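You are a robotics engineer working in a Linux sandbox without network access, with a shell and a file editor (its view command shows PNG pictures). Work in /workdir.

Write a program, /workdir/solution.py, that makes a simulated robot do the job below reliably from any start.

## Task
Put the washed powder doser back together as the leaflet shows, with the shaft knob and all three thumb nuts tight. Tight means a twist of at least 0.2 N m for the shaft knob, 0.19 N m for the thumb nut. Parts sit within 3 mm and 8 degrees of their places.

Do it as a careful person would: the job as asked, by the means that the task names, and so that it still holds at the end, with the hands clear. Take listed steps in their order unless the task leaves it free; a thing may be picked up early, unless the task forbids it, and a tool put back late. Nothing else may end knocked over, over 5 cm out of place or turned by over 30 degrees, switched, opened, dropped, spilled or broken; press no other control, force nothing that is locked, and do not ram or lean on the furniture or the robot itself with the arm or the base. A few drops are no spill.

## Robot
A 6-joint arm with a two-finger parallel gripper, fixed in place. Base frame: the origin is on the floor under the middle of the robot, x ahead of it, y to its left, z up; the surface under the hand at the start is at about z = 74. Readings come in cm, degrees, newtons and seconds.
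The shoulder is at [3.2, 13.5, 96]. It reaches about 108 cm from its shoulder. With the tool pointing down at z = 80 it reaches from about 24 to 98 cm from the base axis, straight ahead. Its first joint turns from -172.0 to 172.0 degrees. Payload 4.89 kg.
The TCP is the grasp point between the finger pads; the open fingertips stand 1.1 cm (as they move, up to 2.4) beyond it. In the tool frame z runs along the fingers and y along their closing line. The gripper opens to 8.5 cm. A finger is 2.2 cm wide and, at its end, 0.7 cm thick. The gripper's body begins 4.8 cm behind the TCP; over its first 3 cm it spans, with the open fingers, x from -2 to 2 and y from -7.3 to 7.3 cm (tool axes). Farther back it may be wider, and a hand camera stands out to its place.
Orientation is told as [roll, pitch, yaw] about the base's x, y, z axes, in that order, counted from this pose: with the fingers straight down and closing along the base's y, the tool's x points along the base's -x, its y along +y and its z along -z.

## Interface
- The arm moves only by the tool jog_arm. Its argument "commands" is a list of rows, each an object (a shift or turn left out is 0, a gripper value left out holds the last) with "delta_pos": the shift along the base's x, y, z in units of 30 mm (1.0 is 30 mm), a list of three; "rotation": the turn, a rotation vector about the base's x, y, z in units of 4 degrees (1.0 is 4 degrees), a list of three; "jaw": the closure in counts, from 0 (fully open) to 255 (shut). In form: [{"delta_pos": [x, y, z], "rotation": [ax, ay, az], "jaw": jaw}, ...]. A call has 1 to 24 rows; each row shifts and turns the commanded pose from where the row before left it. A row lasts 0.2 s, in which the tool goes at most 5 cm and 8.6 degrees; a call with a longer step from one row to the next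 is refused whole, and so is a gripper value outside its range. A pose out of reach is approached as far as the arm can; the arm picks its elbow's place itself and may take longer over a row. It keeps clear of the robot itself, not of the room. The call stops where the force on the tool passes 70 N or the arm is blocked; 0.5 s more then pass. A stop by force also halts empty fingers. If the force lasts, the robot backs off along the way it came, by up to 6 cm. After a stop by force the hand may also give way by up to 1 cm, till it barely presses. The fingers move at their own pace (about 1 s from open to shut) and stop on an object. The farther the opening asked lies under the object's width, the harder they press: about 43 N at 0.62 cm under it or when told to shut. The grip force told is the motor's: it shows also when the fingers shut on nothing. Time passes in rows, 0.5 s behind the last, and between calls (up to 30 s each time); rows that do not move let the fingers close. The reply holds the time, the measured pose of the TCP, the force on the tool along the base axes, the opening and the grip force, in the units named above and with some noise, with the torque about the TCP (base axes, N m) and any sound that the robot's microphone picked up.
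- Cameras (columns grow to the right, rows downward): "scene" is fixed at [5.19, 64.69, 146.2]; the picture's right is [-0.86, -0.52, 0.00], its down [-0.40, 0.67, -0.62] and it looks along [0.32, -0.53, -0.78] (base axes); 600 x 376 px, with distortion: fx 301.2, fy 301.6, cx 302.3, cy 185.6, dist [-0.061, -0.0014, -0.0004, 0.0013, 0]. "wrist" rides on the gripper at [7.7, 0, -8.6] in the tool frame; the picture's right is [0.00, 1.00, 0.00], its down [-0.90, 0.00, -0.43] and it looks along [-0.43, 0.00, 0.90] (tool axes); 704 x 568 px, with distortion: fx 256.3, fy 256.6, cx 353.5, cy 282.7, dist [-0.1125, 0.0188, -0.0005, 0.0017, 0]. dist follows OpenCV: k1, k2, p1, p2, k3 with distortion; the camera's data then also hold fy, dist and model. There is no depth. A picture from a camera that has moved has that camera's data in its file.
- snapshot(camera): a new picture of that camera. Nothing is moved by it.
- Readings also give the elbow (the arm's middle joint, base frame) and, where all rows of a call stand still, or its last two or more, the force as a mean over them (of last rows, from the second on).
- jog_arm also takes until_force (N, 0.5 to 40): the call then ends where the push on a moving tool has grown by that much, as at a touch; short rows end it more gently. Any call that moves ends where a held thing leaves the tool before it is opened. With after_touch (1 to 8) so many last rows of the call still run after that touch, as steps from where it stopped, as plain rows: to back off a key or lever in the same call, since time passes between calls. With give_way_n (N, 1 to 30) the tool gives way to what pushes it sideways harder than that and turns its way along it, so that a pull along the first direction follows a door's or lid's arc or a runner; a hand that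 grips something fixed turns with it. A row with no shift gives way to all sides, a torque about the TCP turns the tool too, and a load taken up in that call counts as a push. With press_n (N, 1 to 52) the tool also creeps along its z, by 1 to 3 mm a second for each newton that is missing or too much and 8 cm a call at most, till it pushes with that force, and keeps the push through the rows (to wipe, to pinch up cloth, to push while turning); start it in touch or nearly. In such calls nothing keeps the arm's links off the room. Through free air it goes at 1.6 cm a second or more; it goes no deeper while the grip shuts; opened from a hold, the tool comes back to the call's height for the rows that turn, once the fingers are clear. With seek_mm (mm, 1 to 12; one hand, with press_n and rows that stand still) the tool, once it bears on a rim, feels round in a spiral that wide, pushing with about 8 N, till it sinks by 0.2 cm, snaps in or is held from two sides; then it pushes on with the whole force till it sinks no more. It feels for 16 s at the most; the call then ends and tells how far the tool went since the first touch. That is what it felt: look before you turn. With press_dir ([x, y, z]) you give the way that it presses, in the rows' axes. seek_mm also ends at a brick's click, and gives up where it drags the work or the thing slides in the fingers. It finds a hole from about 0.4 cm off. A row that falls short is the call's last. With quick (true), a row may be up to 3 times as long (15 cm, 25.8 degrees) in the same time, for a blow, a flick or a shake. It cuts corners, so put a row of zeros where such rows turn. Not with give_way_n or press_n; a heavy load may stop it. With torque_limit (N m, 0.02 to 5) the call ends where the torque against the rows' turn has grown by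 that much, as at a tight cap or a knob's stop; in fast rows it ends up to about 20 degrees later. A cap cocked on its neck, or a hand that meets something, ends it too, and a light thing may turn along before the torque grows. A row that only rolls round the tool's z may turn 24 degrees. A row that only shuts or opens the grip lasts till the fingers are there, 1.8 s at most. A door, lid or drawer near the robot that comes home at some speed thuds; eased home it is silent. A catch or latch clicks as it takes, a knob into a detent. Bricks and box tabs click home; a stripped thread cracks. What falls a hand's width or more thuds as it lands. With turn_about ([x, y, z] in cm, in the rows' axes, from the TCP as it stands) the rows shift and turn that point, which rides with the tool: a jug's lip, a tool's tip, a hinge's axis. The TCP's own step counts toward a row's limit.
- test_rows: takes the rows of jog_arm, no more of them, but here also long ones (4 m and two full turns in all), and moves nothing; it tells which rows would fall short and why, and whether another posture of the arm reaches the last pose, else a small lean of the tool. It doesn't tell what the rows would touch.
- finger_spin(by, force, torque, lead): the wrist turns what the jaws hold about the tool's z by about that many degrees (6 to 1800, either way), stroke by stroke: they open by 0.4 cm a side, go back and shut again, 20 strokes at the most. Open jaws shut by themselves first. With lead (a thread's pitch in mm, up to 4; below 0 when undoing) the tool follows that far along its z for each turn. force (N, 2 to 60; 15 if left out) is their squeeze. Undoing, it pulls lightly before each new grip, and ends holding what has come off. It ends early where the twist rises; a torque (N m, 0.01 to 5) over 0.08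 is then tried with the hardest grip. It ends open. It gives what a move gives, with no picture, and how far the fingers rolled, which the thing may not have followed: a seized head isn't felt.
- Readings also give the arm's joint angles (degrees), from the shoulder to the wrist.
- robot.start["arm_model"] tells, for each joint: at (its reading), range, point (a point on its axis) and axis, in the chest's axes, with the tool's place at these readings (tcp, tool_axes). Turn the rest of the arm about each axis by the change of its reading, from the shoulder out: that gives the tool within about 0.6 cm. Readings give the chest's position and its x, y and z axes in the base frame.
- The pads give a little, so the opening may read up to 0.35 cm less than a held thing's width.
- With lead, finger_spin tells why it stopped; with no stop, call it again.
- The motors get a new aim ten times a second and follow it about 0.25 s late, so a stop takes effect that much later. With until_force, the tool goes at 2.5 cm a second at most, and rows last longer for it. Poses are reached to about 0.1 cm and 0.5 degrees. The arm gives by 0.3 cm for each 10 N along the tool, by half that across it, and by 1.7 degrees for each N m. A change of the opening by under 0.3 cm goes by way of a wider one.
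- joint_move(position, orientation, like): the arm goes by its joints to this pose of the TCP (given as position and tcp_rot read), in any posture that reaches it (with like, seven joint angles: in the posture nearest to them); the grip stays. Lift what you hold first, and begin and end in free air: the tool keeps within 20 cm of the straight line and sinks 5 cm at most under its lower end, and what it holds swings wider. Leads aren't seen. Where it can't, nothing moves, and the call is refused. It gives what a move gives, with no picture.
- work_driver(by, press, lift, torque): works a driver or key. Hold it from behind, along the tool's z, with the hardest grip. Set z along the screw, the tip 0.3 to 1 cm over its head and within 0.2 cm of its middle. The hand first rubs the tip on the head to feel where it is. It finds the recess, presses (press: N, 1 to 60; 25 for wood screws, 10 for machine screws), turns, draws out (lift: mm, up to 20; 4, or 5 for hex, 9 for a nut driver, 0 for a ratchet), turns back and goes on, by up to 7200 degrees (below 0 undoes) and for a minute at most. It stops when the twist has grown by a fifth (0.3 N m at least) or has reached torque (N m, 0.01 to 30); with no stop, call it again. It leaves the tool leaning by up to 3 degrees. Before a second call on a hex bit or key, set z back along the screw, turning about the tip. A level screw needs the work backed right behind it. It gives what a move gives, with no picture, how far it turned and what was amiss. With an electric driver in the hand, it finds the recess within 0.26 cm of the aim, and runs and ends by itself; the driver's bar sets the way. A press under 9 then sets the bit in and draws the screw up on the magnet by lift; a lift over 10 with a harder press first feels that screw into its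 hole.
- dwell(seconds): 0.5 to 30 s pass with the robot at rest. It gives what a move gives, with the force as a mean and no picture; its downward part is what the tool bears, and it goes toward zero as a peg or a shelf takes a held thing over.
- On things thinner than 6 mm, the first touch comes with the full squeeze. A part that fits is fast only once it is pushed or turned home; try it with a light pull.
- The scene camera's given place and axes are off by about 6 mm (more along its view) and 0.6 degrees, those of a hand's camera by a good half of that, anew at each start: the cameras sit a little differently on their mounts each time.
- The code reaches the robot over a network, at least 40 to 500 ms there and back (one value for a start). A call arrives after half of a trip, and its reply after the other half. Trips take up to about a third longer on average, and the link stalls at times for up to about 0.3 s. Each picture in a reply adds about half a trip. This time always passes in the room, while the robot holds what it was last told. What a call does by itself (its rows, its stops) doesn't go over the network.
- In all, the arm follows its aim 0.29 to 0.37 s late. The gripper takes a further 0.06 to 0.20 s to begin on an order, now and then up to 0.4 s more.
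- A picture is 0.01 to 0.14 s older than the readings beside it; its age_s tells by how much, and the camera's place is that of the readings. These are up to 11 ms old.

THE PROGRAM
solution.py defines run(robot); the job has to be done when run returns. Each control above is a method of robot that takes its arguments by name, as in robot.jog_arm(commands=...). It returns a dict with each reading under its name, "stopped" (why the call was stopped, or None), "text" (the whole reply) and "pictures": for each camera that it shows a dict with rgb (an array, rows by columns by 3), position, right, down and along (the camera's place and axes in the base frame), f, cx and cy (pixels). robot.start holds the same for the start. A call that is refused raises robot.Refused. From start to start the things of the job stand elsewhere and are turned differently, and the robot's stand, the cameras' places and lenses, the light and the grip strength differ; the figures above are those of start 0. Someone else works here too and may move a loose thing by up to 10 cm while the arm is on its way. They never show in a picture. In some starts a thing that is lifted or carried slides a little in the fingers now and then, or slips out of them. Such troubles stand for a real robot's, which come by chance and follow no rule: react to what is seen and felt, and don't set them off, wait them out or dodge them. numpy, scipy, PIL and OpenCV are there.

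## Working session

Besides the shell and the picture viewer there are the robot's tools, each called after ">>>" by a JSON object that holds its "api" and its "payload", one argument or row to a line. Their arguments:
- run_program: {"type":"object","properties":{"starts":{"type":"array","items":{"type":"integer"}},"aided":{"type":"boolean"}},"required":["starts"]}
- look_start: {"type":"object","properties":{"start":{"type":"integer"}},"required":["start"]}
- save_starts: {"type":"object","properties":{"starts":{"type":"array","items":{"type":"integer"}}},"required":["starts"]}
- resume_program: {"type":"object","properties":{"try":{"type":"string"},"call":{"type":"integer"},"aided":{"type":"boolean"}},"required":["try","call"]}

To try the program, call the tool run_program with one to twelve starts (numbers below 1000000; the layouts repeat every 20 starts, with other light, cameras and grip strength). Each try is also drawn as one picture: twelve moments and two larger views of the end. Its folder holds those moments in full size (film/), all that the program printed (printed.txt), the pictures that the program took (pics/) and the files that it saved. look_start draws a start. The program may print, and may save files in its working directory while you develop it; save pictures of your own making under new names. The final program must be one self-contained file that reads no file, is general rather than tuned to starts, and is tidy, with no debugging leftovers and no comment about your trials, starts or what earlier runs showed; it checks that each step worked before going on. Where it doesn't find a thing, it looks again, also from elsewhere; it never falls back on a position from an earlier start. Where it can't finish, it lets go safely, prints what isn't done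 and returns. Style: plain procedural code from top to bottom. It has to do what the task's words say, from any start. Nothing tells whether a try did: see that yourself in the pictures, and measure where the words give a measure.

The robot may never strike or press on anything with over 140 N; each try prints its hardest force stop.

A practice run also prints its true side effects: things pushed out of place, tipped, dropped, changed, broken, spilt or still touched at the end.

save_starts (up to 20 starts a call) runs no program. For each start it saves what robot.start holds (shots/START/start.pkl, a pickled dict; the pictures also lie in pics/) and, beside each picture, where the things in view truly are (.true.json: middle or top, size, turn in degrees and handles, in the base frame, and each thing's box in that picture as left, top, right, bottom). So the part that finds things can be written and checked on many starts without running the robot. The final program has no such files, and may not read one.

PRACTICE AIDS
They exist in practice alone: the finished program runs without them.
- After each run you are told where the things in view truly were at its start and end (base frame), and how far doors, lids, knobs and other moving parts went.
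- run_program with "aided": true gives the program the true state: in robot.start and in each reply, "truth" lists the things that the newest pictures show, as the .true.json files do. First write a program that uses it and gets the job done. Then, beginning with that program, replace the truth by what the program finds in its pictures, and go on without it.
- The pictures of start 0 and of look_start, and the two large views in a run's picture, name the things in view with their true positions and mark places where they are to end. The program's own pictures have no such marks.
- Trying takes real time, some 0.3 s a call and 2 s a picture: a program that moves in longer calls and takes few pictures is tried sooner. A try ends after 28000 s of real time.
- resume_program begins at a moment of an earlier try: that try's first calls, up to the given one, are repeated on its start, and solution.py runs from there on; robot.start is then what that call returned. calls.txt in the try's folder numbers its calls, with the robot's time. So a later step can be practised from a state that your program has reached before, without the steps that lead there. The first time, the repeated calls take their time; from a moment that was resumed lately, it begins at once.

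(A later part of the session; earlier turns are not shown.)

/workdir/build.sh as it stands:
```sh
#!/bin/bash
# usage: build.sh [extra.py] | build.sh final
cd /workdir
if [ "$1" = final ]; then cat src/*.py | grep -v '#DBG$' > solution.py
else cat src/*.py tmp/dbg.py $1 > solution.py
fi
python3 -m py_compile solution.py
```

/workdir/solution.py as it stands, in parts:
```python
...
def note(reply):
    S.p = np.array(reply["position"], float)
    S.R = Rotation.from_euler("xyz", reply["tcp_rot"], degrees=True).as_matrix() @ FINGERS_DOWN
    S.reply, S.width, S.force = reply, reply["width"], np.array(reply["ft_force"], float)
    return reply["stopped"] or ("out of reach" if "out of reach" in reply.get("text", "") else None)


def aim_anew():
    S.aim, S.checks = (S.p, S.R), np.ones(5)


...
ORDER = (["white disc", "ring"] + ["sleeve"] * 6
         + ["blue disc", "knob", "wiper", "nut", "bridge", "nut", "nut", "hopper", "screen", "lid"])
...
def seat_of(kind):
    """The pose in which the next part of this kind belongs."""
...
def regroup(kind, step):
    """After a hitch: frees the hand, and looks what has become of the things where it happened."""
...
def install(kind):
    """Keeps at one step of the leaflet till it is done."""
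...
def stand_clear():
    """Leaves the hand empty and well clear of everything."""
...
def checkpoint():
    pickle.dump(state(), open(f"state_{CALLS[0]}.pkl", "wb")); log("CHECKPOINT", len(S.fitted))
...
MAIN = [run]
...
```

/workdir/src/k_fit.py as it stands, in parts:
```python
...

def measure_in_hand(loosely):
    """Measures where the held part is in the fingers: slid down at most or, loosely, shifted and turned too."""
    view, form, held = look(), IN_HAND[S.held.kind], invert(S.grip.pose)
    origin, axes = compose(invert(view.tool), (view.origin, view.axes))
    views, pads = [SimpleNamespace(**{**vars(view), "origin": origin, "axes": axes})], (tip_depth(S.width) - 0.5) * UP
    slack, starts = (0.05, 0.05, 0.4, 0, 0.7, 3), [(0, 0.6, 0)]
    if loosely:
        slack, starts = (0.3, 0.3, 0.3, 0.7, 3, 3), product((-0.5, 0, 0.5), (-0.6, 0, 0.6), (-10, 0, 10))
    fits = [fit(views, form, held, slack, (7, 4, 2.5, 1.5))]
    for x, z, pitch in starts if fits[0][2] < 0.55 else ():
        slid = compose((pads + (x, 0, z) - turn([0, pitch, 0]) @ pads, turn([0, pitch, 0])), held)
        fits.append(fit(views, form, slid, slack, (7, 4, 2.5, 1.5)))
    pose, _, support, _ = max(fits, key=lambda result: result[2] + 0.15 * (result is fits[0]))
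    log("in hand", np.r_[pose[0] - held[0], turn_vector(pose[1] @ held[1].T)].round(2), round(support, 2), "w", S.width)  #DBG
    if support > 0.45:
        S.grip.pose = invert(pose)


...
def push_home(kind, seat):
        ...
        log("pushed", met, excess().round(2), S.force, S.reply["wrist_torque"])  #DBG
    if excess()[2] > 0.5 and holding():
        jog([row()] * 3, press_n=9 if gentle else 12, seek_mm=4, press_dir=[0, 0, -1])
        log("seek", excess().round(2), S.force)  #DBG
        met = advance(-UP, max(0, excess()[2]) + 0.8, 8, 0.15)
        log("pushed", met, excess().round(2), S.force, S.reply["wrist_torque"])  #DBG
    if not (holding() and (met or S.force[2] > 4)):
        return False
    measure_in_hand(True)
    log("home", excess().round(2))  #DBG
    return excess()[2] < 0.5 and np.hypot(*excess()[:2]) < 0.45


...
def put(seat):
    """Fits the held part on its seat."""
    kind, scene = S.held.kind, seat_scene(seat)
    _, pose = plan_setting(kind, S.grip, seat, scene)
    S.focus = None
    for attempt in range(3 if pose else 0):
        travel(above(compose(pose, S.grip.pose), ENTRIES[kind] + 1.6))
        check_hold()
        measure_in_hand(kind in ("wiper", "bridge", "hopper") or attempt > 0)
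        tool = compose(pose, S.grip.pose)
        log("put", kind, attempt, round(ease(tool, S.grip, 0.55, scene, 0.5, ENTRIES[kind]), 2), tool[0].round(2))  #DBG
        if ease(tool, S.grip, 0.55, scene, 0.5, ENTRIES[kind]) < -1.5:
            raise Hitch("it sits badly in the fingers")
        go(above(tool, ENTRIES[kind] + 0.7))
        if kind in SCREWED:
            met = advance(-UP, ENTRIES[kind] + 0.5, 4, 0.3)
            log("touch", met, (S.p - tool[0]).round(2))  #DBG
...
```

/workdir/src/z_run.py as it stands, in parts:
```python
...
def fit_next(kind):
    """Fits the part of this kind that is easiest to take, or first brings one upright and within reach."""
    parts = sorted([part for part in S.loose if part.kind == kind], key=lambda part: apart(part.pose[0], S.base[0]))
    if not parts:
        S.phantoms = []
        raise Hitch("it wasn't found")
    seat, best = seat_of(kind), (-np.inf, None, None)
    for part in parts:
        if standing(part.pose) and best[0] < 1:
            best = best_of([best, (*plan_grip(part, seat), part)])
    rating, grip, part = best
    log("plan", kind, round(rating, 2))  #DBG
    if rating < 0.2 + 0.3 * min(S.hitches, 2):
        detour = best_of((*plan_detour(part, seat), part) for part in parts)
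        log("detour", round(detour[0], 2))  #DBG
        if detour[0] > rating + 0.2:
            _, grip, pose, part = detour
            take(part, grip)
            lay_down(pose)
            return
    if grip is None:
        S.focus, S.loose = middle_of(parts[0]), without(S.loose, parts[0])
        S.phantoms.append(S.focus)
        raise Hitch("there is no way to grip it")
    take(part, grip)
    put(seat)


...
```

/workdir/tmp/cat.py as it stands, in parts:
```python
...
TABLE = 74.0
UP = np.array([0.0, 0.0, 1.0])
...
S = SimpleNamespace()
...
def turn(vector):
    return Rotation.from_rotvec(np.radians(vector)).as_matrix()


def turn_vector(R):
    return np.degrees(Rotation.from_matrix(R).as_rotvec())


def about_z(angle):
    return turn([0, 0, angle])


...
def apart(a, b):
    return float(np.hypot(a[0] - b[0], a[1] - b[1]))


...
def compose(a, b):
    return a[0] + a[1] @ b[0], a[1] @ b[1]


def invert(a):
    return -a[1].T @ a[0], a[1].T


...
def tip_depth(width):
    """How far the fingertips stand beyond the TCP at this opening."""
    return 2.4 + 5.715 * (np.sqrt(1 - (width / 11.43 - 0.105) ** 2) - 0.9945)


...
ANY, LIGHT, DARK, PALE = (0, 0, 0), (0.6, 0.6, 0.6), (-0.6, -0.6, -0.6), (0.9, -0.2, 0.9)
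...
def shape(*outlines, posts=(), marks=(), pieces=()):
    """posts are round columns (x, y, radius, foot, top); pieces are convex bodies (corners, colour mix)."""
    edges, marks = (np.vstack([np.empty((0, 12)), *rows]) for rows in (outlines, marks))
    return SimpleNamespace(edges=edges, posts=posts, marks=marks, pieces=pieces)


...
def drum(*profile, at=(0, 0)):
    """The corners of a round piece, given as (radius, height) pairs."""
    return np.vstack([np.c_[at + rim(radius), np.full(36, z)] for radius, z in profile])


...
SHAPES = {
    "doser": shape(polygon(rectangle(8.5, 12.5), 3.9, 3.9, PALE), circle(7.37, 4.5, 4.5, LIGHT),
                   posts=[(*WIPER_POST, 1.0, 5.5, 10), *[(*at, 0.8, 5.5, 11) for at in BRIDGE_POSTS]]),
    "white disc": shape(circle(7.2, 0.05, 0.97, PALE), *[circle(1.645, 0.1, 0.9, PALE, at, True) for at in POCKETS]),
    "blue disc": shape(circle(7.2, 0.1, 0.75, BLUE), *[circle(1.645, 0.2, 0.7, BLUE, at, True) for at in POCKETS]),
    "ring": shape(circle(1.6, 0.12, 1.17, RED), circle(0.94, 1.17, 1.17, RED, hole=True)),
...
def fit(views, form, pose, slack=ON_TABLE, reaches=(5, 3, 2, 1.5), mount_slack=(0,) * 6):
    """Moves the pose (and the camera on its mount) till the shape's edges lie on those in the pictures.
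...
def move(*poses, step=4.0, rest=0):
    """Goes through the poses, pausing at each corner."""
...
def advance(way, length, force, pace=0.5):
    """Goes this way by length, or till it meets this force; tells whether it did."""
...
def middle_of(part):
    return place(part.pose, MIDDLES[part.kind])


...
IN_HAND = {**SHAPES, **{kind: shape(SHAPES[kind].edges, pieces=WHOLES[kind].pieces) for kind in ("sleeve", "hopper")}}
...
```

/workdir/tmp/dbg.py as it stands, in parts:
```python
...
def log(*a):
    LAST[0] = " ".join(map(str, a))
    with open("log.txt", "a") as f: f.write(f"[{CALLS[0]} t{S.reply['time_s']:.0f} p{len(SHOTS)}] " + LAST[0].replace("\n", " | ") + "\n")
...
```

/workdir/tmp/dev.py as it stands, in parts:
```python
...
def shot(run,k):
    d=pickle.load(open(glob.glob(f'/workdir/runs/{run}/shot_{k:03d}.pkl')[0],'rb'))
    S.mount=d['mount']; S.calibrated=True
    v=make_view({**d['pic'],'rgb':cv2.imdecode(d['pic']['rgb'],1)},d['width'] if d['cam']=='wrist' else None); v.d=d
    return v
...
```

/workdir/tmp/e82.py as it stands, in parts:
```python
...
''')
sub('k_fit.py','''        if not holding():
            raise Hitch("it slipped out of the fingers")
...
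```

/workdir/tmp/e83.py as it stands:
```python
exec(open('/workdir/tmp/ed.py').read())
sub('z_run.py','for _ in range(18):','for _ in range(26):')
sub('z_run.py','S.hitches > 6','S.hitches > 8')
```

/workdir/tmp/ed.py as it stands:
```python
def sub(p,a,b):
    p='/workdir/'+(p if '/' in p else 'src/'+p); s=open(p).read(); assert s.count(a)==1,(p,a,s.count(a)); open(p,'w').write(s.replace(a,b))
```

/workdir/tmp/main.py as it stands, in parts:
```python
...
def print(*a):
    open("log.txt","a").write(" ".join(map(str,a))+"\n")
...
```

```bash
cd /workdir && cut -c1-210 tmp/homes.txt | sed -e 's/ t[0-9]* p/ p/' -e 's/_start/_/' -e 's/pushed //' -e 's/in hand //' | sort -k2,2 -s | cut -c1-170
```

```text
029_1202 blue disc 0 0.4 | True [-0.01 0.03 -0.03] | [354 p109] [ 0. -0. -0.04 -0.14 -0.4 -0.1 ] 0.59 w 3.19 | [-0.01 0.03 0.01] | seated
030_109 blue disc 0 0.42 | True [0.05 0.06 0.78] [-0 | [231 p68] [-0.02 -0.02 0.72 0.11 0.02 -0. ] 0.7 w 3.2 | [0.05 0.03 0.06] | seated
027_100 bridge 0 0.5 | True [-0.03 -0.08 -0.16] | [361 p87] [ 0.02 0.02 -0.11 0.01 -0.98 -0.36] 0.71 w 0.92 | [-0.01 -0.05 -0.05] | seated
027_102 bridge 0 0.5 | True [-0.05 -0.02 -0.02] | [553 p132] [-0. 0. -0.1 -0.06 1.03 -0.04] 0.73 w 0.92 | [-0.05 -0.01 0.07] | seated
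027_104 bridge 0 0.5 | True [ 0.03 -0.16 0.21] | [412 p107] [ 0. -0.01 0.17 -0.03 -1.3 -0.06] 0.74 w 4.4 | [ 0.03 -0.17 0.04] | seated
027_109 bridge 0 0.5 | True [ 0.06 0.01 -0.04] | [324 p80] [-0.07 0.02 -0.1 -0.01 0.58 0.35] 0.61 w 0.97 | [ 0.02 -0.05 0.05] | seated
028_112 bridge 0 0.5 | False [-0.01 0.03 -0.13] | [393 p98] [ 0.01 0.01 -0.08 0.02 0.94 0.16] 0.59 w 0.93 | [-0. 0.04 -0.05] | seated
028_113 bridge 0 0.5 | True [ 0.04 -0.01 0.19] | [363 p81] [-0.15 0.09 0.26 0.04 -1.19 -1.11] 0.67 w 0.97 | [ 0.06 0.15 -0.08] | seated
028_114 bridge 0 0.5 | True [-0.01 0.05 -0.04] | [365 p79] [-0.01 -0.03 -0.02 0.04 0.78 0.38] 0.63 w 0.94 | [-0.04 0.06 -0.02] | seated
029_1200 bridge 0 0.5 | True [-0.15 0.02 -0.17] | [372 p83] [-0.02 0. -0.02 0.01 -0.43 0.39] 0.7 w 0.94 | [-0.15 -0. -0.15] | seated
029_1205 bridge 0 0.5 | True [0.02 0.01 0.04] [-0 | [351 p81] [-0.01 -0. -0.02 0.04 -0.3 0.15] 0.67 w 0.97 | [ 0.01 -0. 0.07] | seated
029_1213 bridge 0 0.5 | True [ 0.02 -0.01 0.02] | [351 p81] [ 0. -0. -0.01 -0.01 -0.81 0.44] 0.7 w 0.94 | [ 0.01 -0.01 0.04] | seated
029_1214 bridge 0 0.5 | True [ 0. -0. -0.04] | [381 p88] [ 0. -0. -0.05 -0.07 -0.28 -0.2 ] 0.71 w 0.94 | [ 0. -0. 0.01] | seated
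030_109 bridge 0 0.5 | True [-0. 0. -0.04] | [396 p100] [-0. 0.01 -0.08 0.09 1.79 1.02] 0.71 w 0.95 | [ 0.01 -0. 0.04] | seated
033_2021 bridge 0 0.5 | True [-0. 0.03 -0.07] | [328 p81] [ 0.02 0. -0.08 0.02 0.24 -0.2 ] 0.69 w 0.95 | [0.02 0.05 0. ] | seated
028_115 hopper 0 0.5 | True [ 0.07 -0.01 0.21] | [551 p110] [ 0.02 0.04 0.04 -0.29 0.28 -0.09] 0.75 w 0.35 | [0.08 0.04 0.17] | seated
030_101 hopper 0 0.5 | True [0.02 0.38 1.04] [-1 | [548 p118] [-0.28 -0.02 0.78 0.42 -1.51 0.61] 0.59 w 0.41 | [0.19 0.17 0.26] | seated
030_106 hopper 0 0.5 | True [-0.11 -0.19 0.81] | [624 p116] [-0.06 -0.1 0.32 -0.32 -0.71 0.31] 0.62 w 0.46 | [-0.13 -0.3 0.49] | seated
030_109 hopper 0 0.5 | True [ 0.02 -0.22 0.55] | [525 p114] [ 0.16 0.08 0.28 -0.57 0.76 -0.01] 0.66 w 0.44 | [ 0. -0.03 0.28] | seated
030_106 lid 0 0.5 | True [-0.02 0.01 0.35] | [676 p130] [ 0.01 0.01 0.32 -0.22 0.06 -0. ] 1.0 w 2.19 | [-0.02 0.02 0.03] | seated
028_117 ring 0 0.14 | False [-0. 0.04 0.02] | [85 p32] [-0.07 0.02 0.07 0.03 -1.51 0.02] 0.38 w 3.08 | [-0. 0.04 0.02] | seated
030_106 ring 0 0.18 | True [0.06 0.02 1.63] [-0 | [109 p34] [ 0.56 0.01 0.17 0. -11.52 0.01] 0.63 w 1 | [-0.32 0.42 1.45] | HITCH 
030_101 screen 0 0.5 | True [-0.03 -0.01 0.57] | [574 p124] [ 0.57 -0. 0.6 -0. 7.63 -0.02] 0.39 w 1.4 | [-0.03 -0.01 0.57] | put sc
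027_104 sleeve 0 0.5 | True [0.06 0.02 0.09] [-3 | [156 p52] [-0.16 -0.03 0.13 -0.04 -0.81 -0.08] 0.67 w 3.16 | [ 0.21 0.08 -0.04] | seated
027_105 sleeve 0 0.5 | False [0.08 0.11 0.02] [- | [103 p34] [-0.17 0.01 0.18 0.05 -0.75 -0. ] 0.54 w 3.08 | [ 0.22 0.21 -0.16] | seated
027_105 sleeve 0 0.5 | True [ 0.06 -0. 0.07] | [155 p54] [-0.11 -0.01 0.05 -0.03 -0.92 0.01] 0.69 w 3.19 | [ 0.08 -0.11 0.02] | seated
027_109 sleeve 0 0.5 | True [ 0.02 -0.04 0.03] | [85 p29] [-0.05 -0.04 0.01 0.08 -0.77 0.3 ] 0.63 w 3.19 | [ 0. -0.1 0.01] | seated
027_110 sleeve 0 0.27 | True [ 0.06 0.07 -0. ] | [198 p63] [ 0.06 0. -0.03 -0.17 0.33 0.74] 0.61 w 3.06 | [0.03 0.13 0.02] | seated
028_113 sleeve 0 0.5 | False [ 0.04 -0.04 -0.15] | [139 p44] [-0.17 0. -0.06 -0.02 -1.65 -0.04] 0.6 w 3.16 | [ 0.2 -0.08 -0.09] | seated
028_116 sleeve 0 0.48 | True [ 0. -0.03 0.03] | [140 p44] [-0.23 -0.02 0.13 0.09 -1.71 -0.01] 0.56 w 3.08 | [ 0.19 -0.16 -0.11] | seated
028_119 sleeve 0 0.5 | True [-0.01 -0.11 0.02] | [140 p44] [-0.16 -0.01 0.06 0.05 -1.4 -0.08] 0.6 w 3.13 | [ 0.14 -0.16 -0.04] | seated
029_1200 sleeve 0 0.5 | True [-0.03 0.02 0.02] | [120 p39] [-0.15 -0.03 0.09 -0.04 -1.12 0. ] 0.58 w 3.22 | [ 0.09 -0.09 -0.07] | seated
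029_1200 sleeve 0 0.5 | True [ 0.07 -0.05 0.02] | [141 p45] [-0.16 -0.04 0.16 0.02 -0.83 0.07] 0.56 w 3.14 | [ 0.23 -0.06 -0.14] | seated
029_1200 sleeve 0 0.5 | True [ 0.09 -0.04 -0.03] | [162 p51] [-0.15 -0.03 0.08 -0.08 -0.97 0. ] 0.59 w 3.15 | [ 0.12 0.11 -0.11] | seated
029_1200 sleeve 0 0.35 | True [-0.04 -0.01 0.05] | [183 p57] [ 0.05 -0. 0.03 -0.13 0.85 0.55] 0.61 w 3.07 | [-0.08 -0.01 0.02] | seated
029_1202 sleeve 0 0.5 | True [ 0.08 -0.07 -0. ] | [289 p90] [-0.21 0.03 0.1 0.06 -1.42 -0. ] 0.65 w 3.14 | [ 0.25 0.05 -0.1 ] | seated
029_1205 sleeve 0 0.5 | True [ 0.07 -0.11 -0.04] | [121 p39] [-0.12 0.02 0.1 -0.05 -0.37 0.1 ] 0.55 w 3.21 | [ 0.14 -0.2 -0.14] | seated
029_1213 sleeve 0 0.5 | True [0.03 0.01 0.01] [-0 | [102 p34] [-0.26 -0.04 0.21 0.17 -1.4 0.02] 0.58 w 3.15 | [ 0.28 0.1 -0.2 ] | seated
030_101 sleeve 0 0.5 | True [ 0.05 -0.01 0.27] | [128 p44] [-0.13 0.05 0.32 0.07 -1.93 0.04] 0.53 w 3.11 | [ 0.18 -0.06 -0.05] | seated
030_101 sleeve 0 0.4 | True [ 0.02 -0.01 0.44] | [225 p70] [ 0.22 0.01 0.36 -0.08 1.22 0.34] 0.56 w 3.14 | [-0.04 0.11 0.04] | seated
030_106 sleeve 0 0.32 | True [ 0.06 -0.07 0.1 ] | [236 p68] [ 0.12 0.04 0.06 -0.12 1.36 0.39] 0.62 w 3.09 | [0.04 0.03 0.02] | seated
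030_109 sleeve 0 0.5 | True [ 0.08 -0.05 -0.03] | [110 p36] [-0.07 -0.05 0.05 0.08 -0.64 0.35] 0.59 w 3.17 | [ 0.08 -0.13 -0.09] | seated
030_109 sleeve 0 0.31 | True [-0.04 0.06 0.32] | [206 p62] [ 0.15 0.01 0.21 -0.15 0.7 0.58] 0.54 w 3.19 | [-0.08 0.15 0.09] | seated
033_2012 sleeve 0 0.5 | False [ 0.12 0.08 -0.13] | [237 p73] [-0.14 0.05 0. -0.06 -2.51 0.4 ] 0.61 w 3.08 | [ 0.11 0.23 -0.11] | seated
033_2014 sleeve 0 0.5 | True [ 0.01 -0.06 0.05] | [176 p57] [-0.59 0.04 0.42 0. -6.85 -0.06] 0.47 w 3.07 | [-0.25 -0.59 -0.37] | put sl
033_2014 sleeve 1 0.5 | True [-0.11 -0.16 0.34] | [183 p59] [ 0.27 0.02 -0.04 -0.11 4.9 0.14] 0.57 w 3.07 | [0.04 0.07 0.38] | seated
033_2014 sleeve 0 0.32 | True [-0.01 0.05 0.21] | [251 p85] [ 0.75 0.2 0.57 -0.07 12.73 0.41] 0.4 w 3.08 | [-0.01 0.05 0.21] | seated
033_2014 sleeve 0 0.1 | True [-0.1 0.22 0.83] | [427 p152] [-0.05 -0. -0.16 -0.08 3.99 0.38] 0.31 w 3.07 | [-0.1 0.22 0.83] | put sl
033_2014 sleeve 1 0.24 | lowered True [-0. 0.08 -0.22] | [433 p154] [-0.06 0.02 0.06 -0.03 -3. 0.17] 0.41 w 3.07 | [-0. 0.08 -0.22] | seated
033_2014 sleeve 0 -0.07 | True [-0.31 -0.03 1.49] | [529 p188] [ -0.2 0.03 -1.85 0.18 -10.42 0.81] 0.75 w | [-0.09 0.53 3.26] | put sl
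033_2019 sleeve 0 0.5 | True [-0.14 0.09 -0.3 ] | [170 p53] [-0.03 0.01 -0.34 -0.08 -1.47 -0. ] 0.52 w 3.09 | [-0.1 0.08 0.03] | seated
033_2021 sleeve 0 0.5 | False [-0.02 -0.09 -0.15] | [137 p44] [-0.23 -0.08 0.08 0.17 -1.59 0.05] 0.6 w 3.17 | [ 0.18 -0.23 -0.23] | seated
033_2024 sleeve 0 0.5 | False [ 0.13 0.02 -0.27] | [101 p37] [-0.02 -0.02 -0.03 0.04 0.24 0.06] 0.53 w 3.2 | [ 0.16 -0. -0.24] | seated
027_110 white disc 0 0.5 | True [ 0.02 0.03 -0.01] | [47 p19] [-0.02 0. -0.01 -0.04 -0.09 0.3 ] 0.76 w 3.19 | [ 0.05 0.03 -0. ] | seated
029_1218 white disc 0 0.5 | True [0.04 0.02 0. ] [0. | [47 p19] [-0.01 0.01 -0.01 0.08 -0.12 -0.2 ] 0.78 w 3.21 | [0.05 0.02 0.01] | seated
030_101 white disc 0 0.5 | True [-0.06 0.06 2.64] | [70 p27] [ 0.02 -0.03 1.09 -0.1 -11.78 -1.91] 0.41 w 1. | [-0.06 0.06 2.64] | HITCH 
030_106 white disc 0 0.5 | True [-0.01 0.05 1.39] | [75 p25] [-0.09 0.01 0.51 -0.2 -3.09 -5.19] 0.42 w 1.7 | [-0.01 0.05 1.39] | HITCH 
030_109 white disc 0 0.5 | True [-0. 0.19 3.48] | [51 p19] [ 0.05 0.08 -0.2 0.13 -1.11 -1.13] 0.14 w 1.86 | [-0. 0.19 3.48] | HITCH 
033_2012 white disc 0 0.5 | True [0.07 0.05 0.88] [-1 | [99 p33] [-0. -0.01 0.89 0.21 -0.19 -1.61] 0.86 w 3.22 | [ 0.07 0.04 -0.01] | seated
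027_101 wiper 0 0.46 | True [-0.03 0.04 0.06] | [262 p70] [-0.04 -0. 0.06 -0.04 -0.05 -0.02] 0.73 w 2.27 | [-0. 0.07 -0. ] | seated
027_104 wiper 0 0.5 | True [-0.04 -0.05 0.1 ] | [317 p88] [-0.19 0.01 0.12 0.03 0.73 -0.62] 0.57 w 2.2 | [-0.02 -0.2 -0.06] | seated
027_108 wiper 0 0.5 | True [ 0.05 0.1 -0.12] | [564 p172] [ 0.04 -0.02 -0.02 0.01 -0.77 0.35] 0.72 w 2.21 | [ 0.04 0.06 -0.1 ] | seated
028_112 wiper 0 0.5 | True [ 0.04 -0.04 -0.13] | [320 p88] [-0.03 -0.03 0.03 0.04 -0.74 0.38] 0.71 w 2.22 | [ 0.02 -0.08 -0.16] | seated
028_113 wiper 0 0.5 | True [ 0.09 0.06 -0.11] | [288 p71] [ 0.04 0.01 -0.01 -0.02 -0.44 -0.16] 0.81 w 2.2 | [ 0.06 0.03 -0.1 ] | seated
028_115 wiper 0 0.5 | True [ 0.02 0.03 -0.11] | [321 p87] [ 0. 0. -0.02 -0. 0.47 -0.08] 0.82 w 2.2 | [ 0.03 0.03 -0.09] | seated
028_116 wiper 0 0.5 | True [-0.15 -0.09 -0.17] | [275 p71] [ 0.03 -0.01 -0.09 0.01 -1.83 0.54] 0.76 w 2.18 | [-0.14 -0.06 -0.07] | seated
029_1208 wiper 0 0.5 | True [-0.22 0.03 -0.24] | [540 p155] [ 0.04 0.01 -0.24 0.03 -2.77 0.08] 0.65 w 2.18 | [-0.18 0.05 0. ] | seated
029_1209 wiper 0 0.5 | True [-0.02 -0.07 -0.09] | [269 p70] [-0.03 0.01 -0.03 -0.03 -0.89 0.09] 0.72 w 2.2 | [-0.03 -0.09 -0.05] | seated
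029_1212 wiper 0 0.45 | True [-0.14 -0.12 -0.15] | [309 p84] [-0.04 -0.02 0.06 0.02 -1.1 -0.1 ] 0.76 w 2.18 | [-0.16 -0.16 -0.22] | seated
029_1213 wiper 0 0.5 | True [-0.02 0.02 -0.08] | [278 p71] [-0.01 0. 0.02 0.02 -0.05 -0.16] 0.82 w 2.19 | [-0.01 0.03 -0.1 ] | seated
033_2012 wiper 0 0.5 | True [-0.06 -0.01 -0.01] | [348 p95] [-0.03 0. 0.13 -0.04 1.09 1.25] 0.74 w 2.23 | [-0.06 0.01 -0.14] | seated
033_2015 wiper 0 0.5 | True [-0.1 -0.04 -0.12] | [386 p107] [ 0.01 0.01 0.03 -0.04 0.9 -0.19] 0.64 w 2.24 | [-0.07 -0.04 -0.14] | seated
033_2021 wiper 0 0.45 | True [-0.02 0.06 -0.06] | [263 p71] [-0.02 0. 0.01 -0. 0.24 -0.17] 0.76 w 2.2 | [-0. 0.08 -0.07] | seated
033_2024 wiper 0 0.5 | True [-0.07 -0.09 -0.18] | [280 p79] [ 0.01 -0. 0.02 -0.02 -0.03 0. ] 0.78 w 2.23 | [-0.08 -0.07 -0.19] | seated
```

```bash
cd /workdir && cat > tmp/t_home.py <<'E'
exec(open('/workdir/tmp/dev.py').read())
import re
E=SHAPES['sleeve'].edges
FORMS={'full':IN_HAND['sleeve'],'short':shape(E,pieces=[(drum((1.6,0.95),(1.6,4.6)),ANY)]),'posts':shape(E,posts=[(0,0,1.6,1.2,4.4)])}
def meas(v,form,grip,loosely=True):
    held=invert(grip); origin,axes=compose(invert(v.tool),(v.origin,v.axes))
    views,pads=[SimpleNamespace(**{**vars(v),"origin":origin,"axes":axes})],(tip_depth(v.d['width'])-.5)*UP
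    slack,starts=(0.3,0.3,0.3,0.7,3,3),product((-0.5,0,0.5),(-0.6,0,0.6),(-10,0,10))
    fits=[fit(views,form,held,slack,(7,4,2.5,1.5))]
    for x,z,pitch in starts if fits[0][2]<0.55 else ():
        slid=compose((pads+(x,0,z)-turn([0,pitch,0])@pads,turn([0,pitch,0])),held)
        fits.append(fit(views,form,slid,slack,(7,4,2.5,1.5)))
    pose,_,s,_=max(fits,key=lambda r:r[2]+0.15*(r is fits[0]))
    d=pose[0]-held[0]
    return f"{d[0]:5.2f} {d[2]:5.2f} {turn_vector(pose[1]@held[1].T)[1]:5.1f} s{s:.2f}/{fits[0][2]:.2f}"
for l in open('/workdir/tmp/homes.txt'):
    if ' sleeve ' not in l[:25]: continue
    run=l.split()[0]; k=int(re.search(r' p(\d+)\]',l).group(1))
    S.held=SimpleNamespace(kind='sleeve'); v=shot(run,k)
    print(run[:3],run[9:].ljust(4),str(k).ljust(3),re.search(r'\[.*?\]',l).group(0).split()[-1][:-1].rjust(5),*[' | '+meas(v,f,v.d['grip']) for f in FORMS.values()])
E
python3 tmp/t_home.py
```

```text
027 104  52   0.09  | -0.16  0.13  -0.8 s0.67/0.67  |  0.36 -0.21   2.3 s0.67/0.67  |  0.07 -0.04   0.5 s0.77/0.77
027 105  34   0.02  | -0.17  0.18  -0.7 s0.54/0.54  |  0.25 -0.08   2.1 s0.66/0.66  |  0.11 -0.08   0.6 s0.63/0.63
027 105  54   0.07  | -0.11  0.05  -0.9 s0.69/0.69  |  0.24 -0.17   1.1 s0.74/0.74  |  0.09 -0.12  -0.0 s0.78/0.78
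027 109  29   0.03  | -0.05  0.01  -0.8 s0.63/0.63  |  0.26 -0.10   1.5 s0.62/0.62  |  0.10 -0.16  -0.3 s0.46/0.46
027 110  63         |  0.06 -0.03   0.3 s0.61/0.61  |  0.09 -0.05   0.5 s0.66/0.66  |  0.10 -0.11   0.2 s0.80/0.80
028 113  44  -0.15  | -0.17 -0.06  -1.7 s0.60/0.60  |  0.30 -0.34   1.3 s0.66/0.66  |  0.01 -0.19  -0.6 s0.72/0.72
028 116  44   0.03  | -0.23  0.13  -1.7 s0.56/0.56  |  0.25 -0.15   1.3 s0.60/0.60  |  0.06 -0.06   0.1 s0.64/0.64
028 119  44   0.02  | -0.16  0.06  -1.4 s0.60/0.60  |  0.24 -0.18   1.2 s0.69/0.69  |  0.08 -0.09   0.2 s0.62/0.62
029 1200 39   0.02  | -0.15  0.09  -1.1 s0.58/0.58  |  0.29 -0.14   2.0 s0.67/0.67  | -0.01 -0.09  -0.6 s0.65/0.65
029 1200 45   0.02  | -0.16  0.16  -0.8 s0.56/0.56  |  0.41 -0.20   2.8 s0.67/0.67  |  0.11 -0.06   0.6 s0.77/0.77
029 1200 51  -0.03  | -0.15  0.08  -1.0 s0.59/0.59  |  0.15 -0.11   0.8 s0.60/0.60  |  0.96 -0.75   5.4 s0.72/0.45
029 1200 57   0.05  |  0.05  0.03   0.8 s0.61/0.61  |  0.16 -0.05   1.6 s0.64/0.64  |  0.05 -0.07   0.1 s0.85/0.85
029 1202 90         | -0.21  0.10  -1.4 s0.65/0.65  |  0.26 -0.18   1.3 s0.66/0.66  |  0.04 -0.09  -0.3 s0.80/0.80
029 1205 39  -0.04  | -0.12  0.10  -0.4 s0.55/0.55  |  0.30 -0.16   2.2 s0.67/0.67  |  0.07 -0.05   0.5 s0.65/0.65
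029 1213 34   0.01  | -0.26  0.21  -1.4 s0.58/0.58  |  0.20 -0.04   1.6 s0.64/0.64  |  0.03 -0.13  -0.6 s0.68/0.68
030 101  44   0.27  | -0.13  0.32  -1.9 s0.53/0.53  |  0.27  0.06   0.5 s0.64/0.64  |  1.08 -0.37   9.9 s0.70/0.51
030 101  70   0.44  |  0.22  0.36   1.2 s0.56/0.56  |  0.25  0.32   1.2 s0.66/0.66  |  0.14  0.27  -0.3 s0.74/0.74
030 106  68         |  0.12  0.06   1.4 s0.62/0.62  |  0.21 -0.02   1.8 s0.60/0.60  |  0.11  0.02   0.9 s0.76/0.76
030 109  36  -0.03  | -0.07  0.05  -0.6 s0.59/0.59  |  0.27 -0.08   2.2 s0.64/0.64  |  0.07 -0.02   0.4 s0.50/0.50
030 109  62   0.32  |  0.15  0.21   0.7 s0.54/0.54  |  0.19  0.19   1.1 s0.69/0.69  |  0.12  0.15   0.1 s0.78/0.78
033 2012 73  -0.13  | -0.14  0.00  -2.5 s0.61/0.61  |  0.17 -0.23  -0.4 s0.78/0.78  |  0.09 -0.18  -1.0 s0.81/0.81
033 2014 57   0.05  | -0.59  0.42  -6.9 s0.47/0.31  | -0.02  0.34   1.6 s0.54/0.54  | -0.01 -0.11  -0.8 s0.46/0.46
033 2014 59   0.34  |  0.27 -0.04   4.9 s0.57/0.57  |  1.12 -0.73  10.0 s0.54/0.27  | -0.12 -0.20   0.0 s0.43/0.43
033 2014 85   0.21  |  0.75  0.57  12.7 s0.40/0.20  | -0.08  0.08  -1.0 s0.28/0.28  |  0.74  0.53  12.2 s0.50/0.35
033 2014 152  0.83  | -0.05 -0.16   4.0 s0.31/0.31  |  0.05 -0.21   4.7 s0.28/0.28  | -0.28 -0.07   1.9 s0.41/0.41
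033 2014 154 -0.22  | -0.06  0.06  -3.0 s0.41/0.41  | -0.17  0.20  -3.2 s0.33/0.33  | -0.02  0.05  -2.6 s0.39/0.39
033 2014 188  1.49  | -0.20 -1.85 -10.4 s0.75/0.29  | -0.06 -1.86  -9.0 s0.71/0.29  | -0.26 -0.03 -11.5 s0.67/0.30
033 2019 53         | -0.03 -0.34  -1.5 s0.52/0.52  | -0.03 -0.34  -1.4 s0.63/0.63  |  0.11 -0.53  -1.5 s0.70/0.50
033 2021 44  -0.15  | -0.23  0.08  -1.6 s0.60/0.60  |  0.27 -0.24   1.4 s0.64/0.64  |  0.02 -0.11  -0.3 s0.59/0.59
033 2024 37  -0.27  | -0.02 -0.03   0.2 s0.53/0.53  |  0.27 -0.08   2.3 s0.51/0.51  | -0.98 -0.97 -15.5 s0.64/0.48
```

```bash
cd /workdir && cat > tmp/t_home2.py <<'E'
exec(open('/workdir/tmp/dev.py').read())
import re
E=SHAPES['sleeve'].edges
FORMS={'rim':SHAPES['sleeve'],'posts':shape(E,posts=[(0,0,1.6,1.2,4.4)]),'full':IN_HAND['sleeve']}
def meas(v,form,grip):
    held=invert(grip); origin,axes=compose(invert(v.tool),(v.origin,v.axes))
    views=[SimpleNamespace(**{**vars(v),"origin":origin,"axes":axes})]
    slack=(0.05,0.05,0.4,0,0.7,3)
    out=''
    for z in (0,-0.8):
        pose,_,s,_=fit(views,form,(held[0]+z*UP,held[1]),slack,(7,4,2.5,1.5))
        out+=f" {pose[0][2]-held[0][2]:5.2f} s{s:.2f}"
    return out
for l in open('/workdir/tmp/homes.txt'):
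    if ' sleeve ' not in l[:25]: continue
    run=l.split()[0]; k=int(re.search(r' p(\d+)\]',l).group(1))
    S.held=SimpleNamespace(kind='sleeve'); v=shot(run,k)
    print(run[:3],run[9:].ljust(4),str(k).ljust(3),re.search(r'\[.*?\]',l).group(0)[:-1].split()[-1].rjust(5),*[' | '+meas(v,f,v.d['grip']) for f in FORMS.values()])
E
python3 tmp/t_home2.py
```

```text
027 104  52   0.09  |   0.01 s0.73 -0.62 s0.19  |   0.01 s0.74 -0.62 s0.19  |   0.01 s0.68 -0.58 s0.41
027 105  34   0.02  |   0.01 s0.57 -0.60 s0.07  |  -0.00 s0.61 -0.60 s0.07  |   0.03 s0.52 -0.58 s0.33
027 105  54   0.07  |  -0.02 s0.74 -0.55 s0.14  |  -0.02 s0.73 -0.56 s0.14  |   0.00 s0.62 -0.84 s0.12
027 109  29   0.03  |  -0.04 s0.41 -0.38 s0.26  |   0.03 s0.45 -0.40 s0.34  |   0.01 s0.57 -0.09 s0.60
027 110  63    -0.  |  -0.01 s0.77 -1.11 s0.06  |   0.00 s0.68 -1.10 s0.07  |   0.02 s0.58 -1.07 s0.19
028 113  44  -0.15  |  -0.15 s0.52 -0.60 s0.18  |  -0.14 s0.52 -0.60 s0.18  |  -0.12 s0.59 -0.65 s0.35
028 116  44   0.03  |   0.00 s0.57 -0.47 s0.26  |   0.00 s0.52 -0.48 s0.26  |   0.02 s0.59 -0.60 s0.36
028 119  44   0.02  |  -0.04 s0.66 -0.74 s0.07  |  -0.04 s0.64 -0.74 s0.07  |  -0.02 s0.61 -0.78 s0.22
029 1200 39   0.02  |  -0.06 s0.56 -0.78 s0.06  |  -0.02 s0.62 -0.77 s0.07  |   0.03 s0.56 -0.86 s0.28
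029 1200 45   0.02  |   0.02 s0.75 -1.03 s0.12  |   0.02 s0.72 -1.03 s0.12  |   0.05 s0.57 -0.45 s0.29
029 1200 51  -0.03  |  -0.03 s0.59 -0.52 s0.25  |  -0.03 s0.63 -0.52 s0.27  |  -0.01 s0.60 -0.91 s0.36
029 1200 57   0.05  |  -0.02 s0.89 -0.07 s0.73  |  -0.03 s0.81 -0.08 s0.74  |   0.05 s0.55 -0.58 s0.20
029 1202 90    -0.  |  -0.04 s0.73 -1.11 s0.17  |  -0.04 s0.70 -1.11 s0.17  |  -0.02 s0.66 -0.76 s0.31
029 1205 39  -0.04  |  -0.01 s0.55 -0.73 s0.08  |  -0.01 s0.63 -0.74 s0.10  |   0.01 s0.62 -0.91 s0.31
029 1213 34   0.01  |  -0.02 s0.54 -0.50 s0.21  |  -0.04 s0.58 -0.49 s0.26  |   0.06 s0.61 -0.58 s0.34
030 101  44   0.27  |   0.27 s0.47 -0.58 s0.06  |   0.27 s0.54 -0.58 s0.06  |   0.33 s0.61 -0.31 s0.40
030 101  70   0.44  |   0.47 s0.70 -0.87 s0.10  |   0.41 s0.75 -0.84 s0.25  |   0.57 s0.57 -0.75 s0.32
030 106  68    0.1  |   0.09 s0.76 -1.17 s0.06  |   0.07 s0.69 -1.17 s0.11  |   0.15 s0.55 -0.81 s0.27
030 109  36  -0.03  |   0.02 s0.33 -0.42 s0.27  |   0.03 s0.49 -0.43 s0.37  |   0.02 s0.55 -0.12 s0.57
030 109  62   0.32  |   0.28 s0.78 -0.99 s0.03  |   0.27 s0.85 -0.97 s0.11  |   0.35 s0.57 -0.82 s0.24
033 2012 73  -0.13  |  -0.01 s0.49 -0.85 s0.11  |  -0.05 s0.67 -0.85 s0.35  |  -0.04 s0.57 -0.85 s0.38
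033 2014 57   0.05  |  -0.08 s0.45 -0.12 s0.48  |  -0.07 s0.46 -0.11 s0.47  |  -0.07 s0.39 -0.32 s0.26
033 2014 59   0.34  |  -0.33 s0.47 -0.38 s0.50  |  -0.33 s0.47 -0.38 s0.50  |  -0.04 s0.33 -0.38 s0.38
033 2014 85   0.21  |   0.21 s0.34 -0.53 s0.07  |   0.15 s0.28 -0.59 s0.15  |   0.20 s0.25 -1.16 s0.18
033 2014 152  0.83  |  -0.72 s0.26 -0.81 s0.27  |  -0.71 s0.33 -0.80 s0.31  |  -0.72 s0.32 -0.81 s0.32
033 2014 154 -0.22  |   0.41 s0.26 -0.20 s0.21  |   0.41 s0.42 -0.20 s0.37  |   0.12 s0.34 -0.12 s0.31
033 2014 188  1.49  |   0.21 s0.35 -0.57 s0.26  |   0.21 s0.26 -0.57 s0.26  |   0.20 s0.31 -1.28 s0.55
033 2019 53   -0.3  |  -0.26 s0.31 -0.70 s0.29  |  -0.30 s0.37 -0.70 s0.36  |  -0.30 s0.41 -0.71 s0.30
033 2021 44  -0.15  |  -0.07 s0.55 -0.48 s0.18  |  -0.07 s0.56 -0.47 s0.25  |  -0.05 s0.57 -0.61 s0.32
033 2024 37  -0.27  |  -0.05 s0.35 -0.23 s0.36  |  -0.07 s0.39 -0.22 s0.38  |  -0.06 s0.57 -0.10 s0.55
```

```bash
cd /workdir && cp -r src old/src_10 && python3 - <<'E'
exec(open('tmp/ed.py').read())
sub('k_fit.py','''def measure_in_hand(loosely):
    """Measures where the held part is in the fingers: slid down at most or, loosely, shifted and turned too."""''','''def measure_in_hand(slide, loosely):
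    """Measures where the held part is: slid along the fingers by about this much or, loosely, shifted and turned."""''')
sub('k_fit.py','[(0, 0.6, 0)]','[(0, slide, 0)]')
sub('k_fit.py','measure_in_hand(True)','measure_in_hand(-0.7, kind != "sleeve")')
sub('k_fit.py','measure_in_hand(kind in (','measure_in_hand(0.6, kind in (')
sub('z_run.py','''    """Fits the part of this kind that is easiest to take, or first brings one upright and within reach."""
    parts = sorted([part for part in S.loose if part.kind == kind], key=lambda part: apart(part.pose[0], S.base[0]))
''','''    """Fits the part of this kind that is easiest to take, or first brings one upright and within reach.

    One that has fallen on the doser goes before the others, as it may be in their way.
    """
    parts = sorted([part for part in S.loose if part.kind == kind], key=lambda part: apart(part.pose[0], S.base[0]))
    parts = [part for part in parts if middle_of(part)[2] > TABLE + 4] or parts
''')
E
cat tmp/ed.py; diff -r old/src_10 src | grep -c '^[<>]'; ls runs/033_start2014/state*; sed -n 186,193p runs/033_start2014/calls.txt | cut -c1-120; sed -n 330,362p runs/033_start2014/log.txt | grep -v steady | cut -c1-160
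```

```text
def sub(p,a,b):
    p='/workdir/'+(p if '/' in p else 'src/'+p); s=open(p).read(); assert s.count(a)==1,(p,a,s.count(a)); open(p,'w').write(s.replace(a,b))
16
runs/033_start2014/state_103.pkl
runs/033_start2014/state_121.pkl
runs/033_start2014/state_139.pkl
runs/033_start2014/state_158.pkl
runs/033_start2014/state_29.pkl
runs/033_start2014/state_66.pkl
runs/033_start2014/state_85.pkl
runs/033_start2014/state_893.pkl
186 369.8 s snapshot
187 372.1 s jog_arm
188 372.4 s snapshot
189 378.3 s jog_arm
190 378.6 s snapshot
191 380.5 s jog_arm
192 380.9 s snapshot
193 386.8 s jog_arm
[359 t898 p133] remeasure sleeve [-0.2  -0.5  -0.11] [-4.5  3.   5. ] 0.6
[362 t902 p134] remeasure sleeve [-0.03 -0.08 -0.13] [-0.5  2.1 -1. ] 0.52
[364 t906 p134] down [ 0.03 -0.03 -0.19] [-0.1  1.2  0.1]
[366 t909 p134] shut 3.1 25.0 [ 0.01 -0.02 -0.18] [-1.4 -0.1  0.4]
[367 t909 p135] grip [ 0.14  0.   -0.11] [-0.   0.1  0.4]
[367 t909 p135] way out [-1.7 -1.4  0. ]
[373 t928 p135] laid sleeve [81.  9. 74.] tilt 0 [0.04 0.   0.21] 3.1
[381 t949 p138] recognise sleeve [81.   9.  76.3] -> [81.5  8.  76.2] tilt 0 0.8
[381 t949 p138] plan sleeve 0.56
[381 t949 p138] detour 0.22
[381 t949 p138] take sleeve [81.5  8.  74. ] tilt 0 grip [ 0.28 -0.28  5.82] 3.2 lean 12
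[383 t984 p139] remeasure sleeve [-0.09  0.01  0.  ] [0. 0. 0.] 1.0
[385 t987 p140] remeasure sleeve [0.02 0.01 0.  ] [0. 0. 0.] 0.89
[387 t990 p140] down [-0.05 -0.11 -0.03] [-0.3  0.4  0.2]
[389 t994 p140] shut 3.12 25.8 [-0.05 -0.08 -0.  ] [ 0.6 -0.1 -0.2]
[390 t994 p141] remeasure sleeve [ 0.03 -0.07  0.  ] [0. 0. 0.] 0.63
[390 t994 p141] grip [-0.01  0.04  0.  ] [-0.3  0.  -0.2]
[391 t996 p141] HITCH sleeve it slipped out of the fingers [81.9  7.9 83.3] 0.0
```

```bash
cd /workdir && cat > tmp/x_res.py <<'E'
# harness: resume 033_start2014 at call 190
def resumed(robot):
    S.robot = robot
    vars(S).update(pickle.loads(base64.b64decode(STATE)))
    note(robot.start); aim_anew()
    S.loose = [p for p in S.loose if not (p.kind == "sleeve" and apart(p.pose[0], np.array([54.7, -6.2, 74])) < 2)]
    S.focus, S.hitches, S.tried, S.phantoms, S.held = seat_of("sleeve")[0], 1, [], [], None
    regroup("sleeve", len(S.fitted))
    for kind in ORDER[len(S.fitted):9]:
        checkpoint(); install(kind)
    stand_clear()
MAIN[0] = resumed
E
python3 -c "
import base64
print('STATE =',repr(base64.b64encode(open('/workdir/runs/033_start2014/state_158.pkl','rb').read()).decode()))" >> tmp/x_res.py; ./build.sh tmp/x_res.py; ls -la solution.py
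```

```text
-rw-r--r-- 1 agent agent 891297 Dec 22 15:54 solution.py
```

>>> {"api": "resume_program", "payload": {
  "try": "033_start2014",
  "call": 190
}}

```text
start 2014: the program ran to its end; ended at 673 s after 124 calls; force stops 0; side effects: none; picture: runs/034_start2014/film.png
truly, at the start (base frame, cm): white dosing disc middle [51.4, -24.7, 75.3], turned -42.0 degrees; blue dosing disc middle [34.7, -35.5, 75.1], turned -166.0 degrees; dosing sleeve middle [67.4, -18.7, 76.3], turned -159.0 degrees; dosing sleeve middle [72.7, -8.8, 76.3], turned 122.0 degrees; dosing sleeve middle [59.2, -11.5, 76.3], turned -19.0 degrees; dosing sleeve middle [85.0, 3.5, 76.3], turned -108.0 degrees; dosing sleeve middle [73.0, -29.0, 76.3], turned -41.0 degrees; dosing sleeve middle [54.7, -6.2, 76.3], turned -76.0 degrees; spacer ring middle [75.6, 11.2, 74.6], turned -70.0 degrees; powder wiper middle [25.3, -73.2, 75.1], turned 130.0 degrees; hopper bridge middle [61.6, -59.6, 74.5], turned 167.0 degrees; steel hopper middle [36.8, -63.7, 80.2], turned -126.0 degrees; lump screen middle [14.3, -61.7, 75.5], turned 153.0 degrees; hopper lid middle [23.0, -50.1, 75.5], turned -25.0 degrees; shaft knob middle [66.5, -4.2, 75.1], turned -44.0 degrees; thumb nut middle [78.9, -4.4, 74.8], turned -31.0 degrees
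truly, at the end (base frame, cm): white dosing disc middle [59.4, -38.2, 79.9], turned -74.0 degrees; blue dosing disc middle [59.4, -38.2, 83.5], turned -135.0 degrees; dosing sleeve middle [64.1, -36.9, 80.9], turned -99.0 degrees; dosing sleeve middle [56.1, -34.8, 80.9], turned 121.0 degrees; dosing sleeve middle [60.7, -33.6, 80.9], turned -62.0 degrees; dosing sleeve middle [58.2, -42.8, 80.9], turned -167.0 degrees; dosing sleeve middle [62.9, -41.6, 80.9], turned -100.0 degrees; dosing sleeve middle [54.9, -39.5, 80.9], turned 156.0 degrees; powder wiper middle [25.3, -73.2, 75.1], turned 130.0 degrees; hopper bridge middle [61.6, -59.6, 74.5], turned 167.0 degrees; steel hopper middle [36.8, -63.7, 80.2], turned -126.0 degrees; lump screen middle [14.3, -61.7, 75.5], turned 153.0 degrees; hopper lid middle [23.0, -50.1, 75.5], turned -25.0 degrees; shaft knob middle [66.5, -4.2, 75.1], turned -44.0 degrees; thumb nut middle [78.9, -4.4, 74.8], turned -31.0 degrees; thumb nut middle [69.4, -25.2, 74.8], turned 163.0 degrees
```

```bash
cd /workdir && grep -v "steady\|remeasure\|recognise.* 0\.[0-5]" runs/034_start2014/log.txt | head -32 | cut -c1-140; cat > tmp/x_rim.py <<'E'
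# harness: some sleeves are let go on the rim of their pocket; the run ends after the blue disc
_put, _push_home = put, push_home
ARMED=[False]; DONE=set(); RNG=[None]; PICK=[None]
def put(seat):
    if RNG[0] is None:
        RNG[0]=np.random.default_rng(int(abs(S.base[0][0]*10000))); PICK[0]=set(RNG[0].choice(range(2,8),3,replace=False))
    n=len(S.fitted)
    ARMED[0]=n not in DONE and n in PICK[0]
    DONE.add(n)
    _put(seat)
def push_home(kind, seat):
    if ARMED[0]:
        ARMED[0]=False
        off=about_z(RNG[0].uniform(0,360))[:,0]*RNG[0].uniform(0.35,0.9)
        move((S.aim[0]+off,S.aim[1]),rest=2)
        advance(-UP,1.0,5,0.3)
        log("TOSSED",len(S.fitted),off.round(2))
        return True
    return _push_home(kind, seat)
_install=install
def install(kind):
    if len(S.fitted) < 9: _install(kind)
E
./build.sh tmp/x_rim.py
```

```text
[2 t380 p1] stack [ 0.02 -0.01  4.6 ] 0.16 0.5
[2 t380 p1] seated [-0.14 -0.01 -0.06] [0. 0. 0.] 0.25
[6 t393 p3] seated [-0.11  0.16 -0.09] [0. 0. 0.] 0.19
[13 t410 p6] recognise sleeve [ 21.6 -50.6  75.6] -> [ 21.3 -50.6  75.7] tilt 81 -0.1
[34 t475 p15] missed {'sleeve': 1}
[41 t494 p18] recognise sleeve [ 54.8 -39.5  81.4] -> [ 54.4 -40.2  80.9] tilt 65 0.69
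[41 t494 p18] CHECKPOINT 6
[41 t494 p18] plan sleeve -inf
[41 t494 p18] detour 0.99
[41 t494 p18] take sleeve [ 55.6 -38.5  79.9] tilt 65 grip [-1.21  0.13  4.6 ] 3.2 lean 17
[53 t525 p22] down [-0.04 -0.2  -0.14] [ 0.5  0.  -0.1]
[55 t528 p22] shut 3.12 26.0 [-0.05 -0.2  -0.13] [ 0.4 -0.2 -0.7]
[56 t528 p23] grip [0.22 0.06 0.1 ] [-0.4 -0.  -0. ]
[59 t539 p23] laid sleeve [ 48. -24.  74.] tilt 0 [ 0.06 -0.16  0.09] 3.1
[67 t560 p26] recognise sleeve [ 48.  -24.   76.3] -> [ 48.2 -24.4  76.2] tilt 180 0.78
[67 t560 p26] plan sleeve 1.21
[67 t560 p26] take sleeve [ 48.2 -24.4  74. ] tilt 0 grip [ 0.   -0.    5.64] 3.2 lean 0
[73 t573 p28] down [ 0.08  0.03 -0.09] [0.6 0.3 0.5]
[75 t576 p28] shut 3.22 26.3 [ 0.07  0.02 -0.06] [ 0.2 -0.2  0.6]
[76 t576 p29] grip [ 0.07 -0.06 -0.05] [0.1 0.1 0.3]
[79 t584 p30] in hand [-0.03 -0.01  0.01 -0.   -0.15 -0.1 ] 0.48 w 3.18
[79 t584 p30] put sleeve 0 0.5 [ 54.79 -39.55  84.2 ]
[81 t588 p30] lowered True [-0.    0.05  0.  ] [-1.1  0.5 -0.6] [-0.01, 0.05, 0.0]
[84 t592 p31] stack [0.03 0.02 4.6 ] 0.02 0.64
[84 t592 p31] seated [ 0.09 -0.    0.01] [ 0.  0. -0.] 0.52
[84 t592 p31] CHECKPOINT 7
[84 t592 p31] plan sleeve 1.01
[84 t592 p31] take sleeve [85.   3.5 74. ] tilt 0 grip [-0.16  0.    5.82] 3.2 lean 12
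[91 t609 p33] down [ 0.02 -0.04 -0.06] [-0.5  0.7  0. ]
[93 t612 p33] shut 3.13 25.6 [ 0.01 -0.05 -0.03] [-0.3  0.3  0.6]
[94 t612 p34] grip [-0.02  0.02 -0.02] [0.  0.  0.1]
[98 t624 p35] in hand [-0.02  0.02  0.02 -0.    0.13 -0.14] 0.78 w 3.13
```

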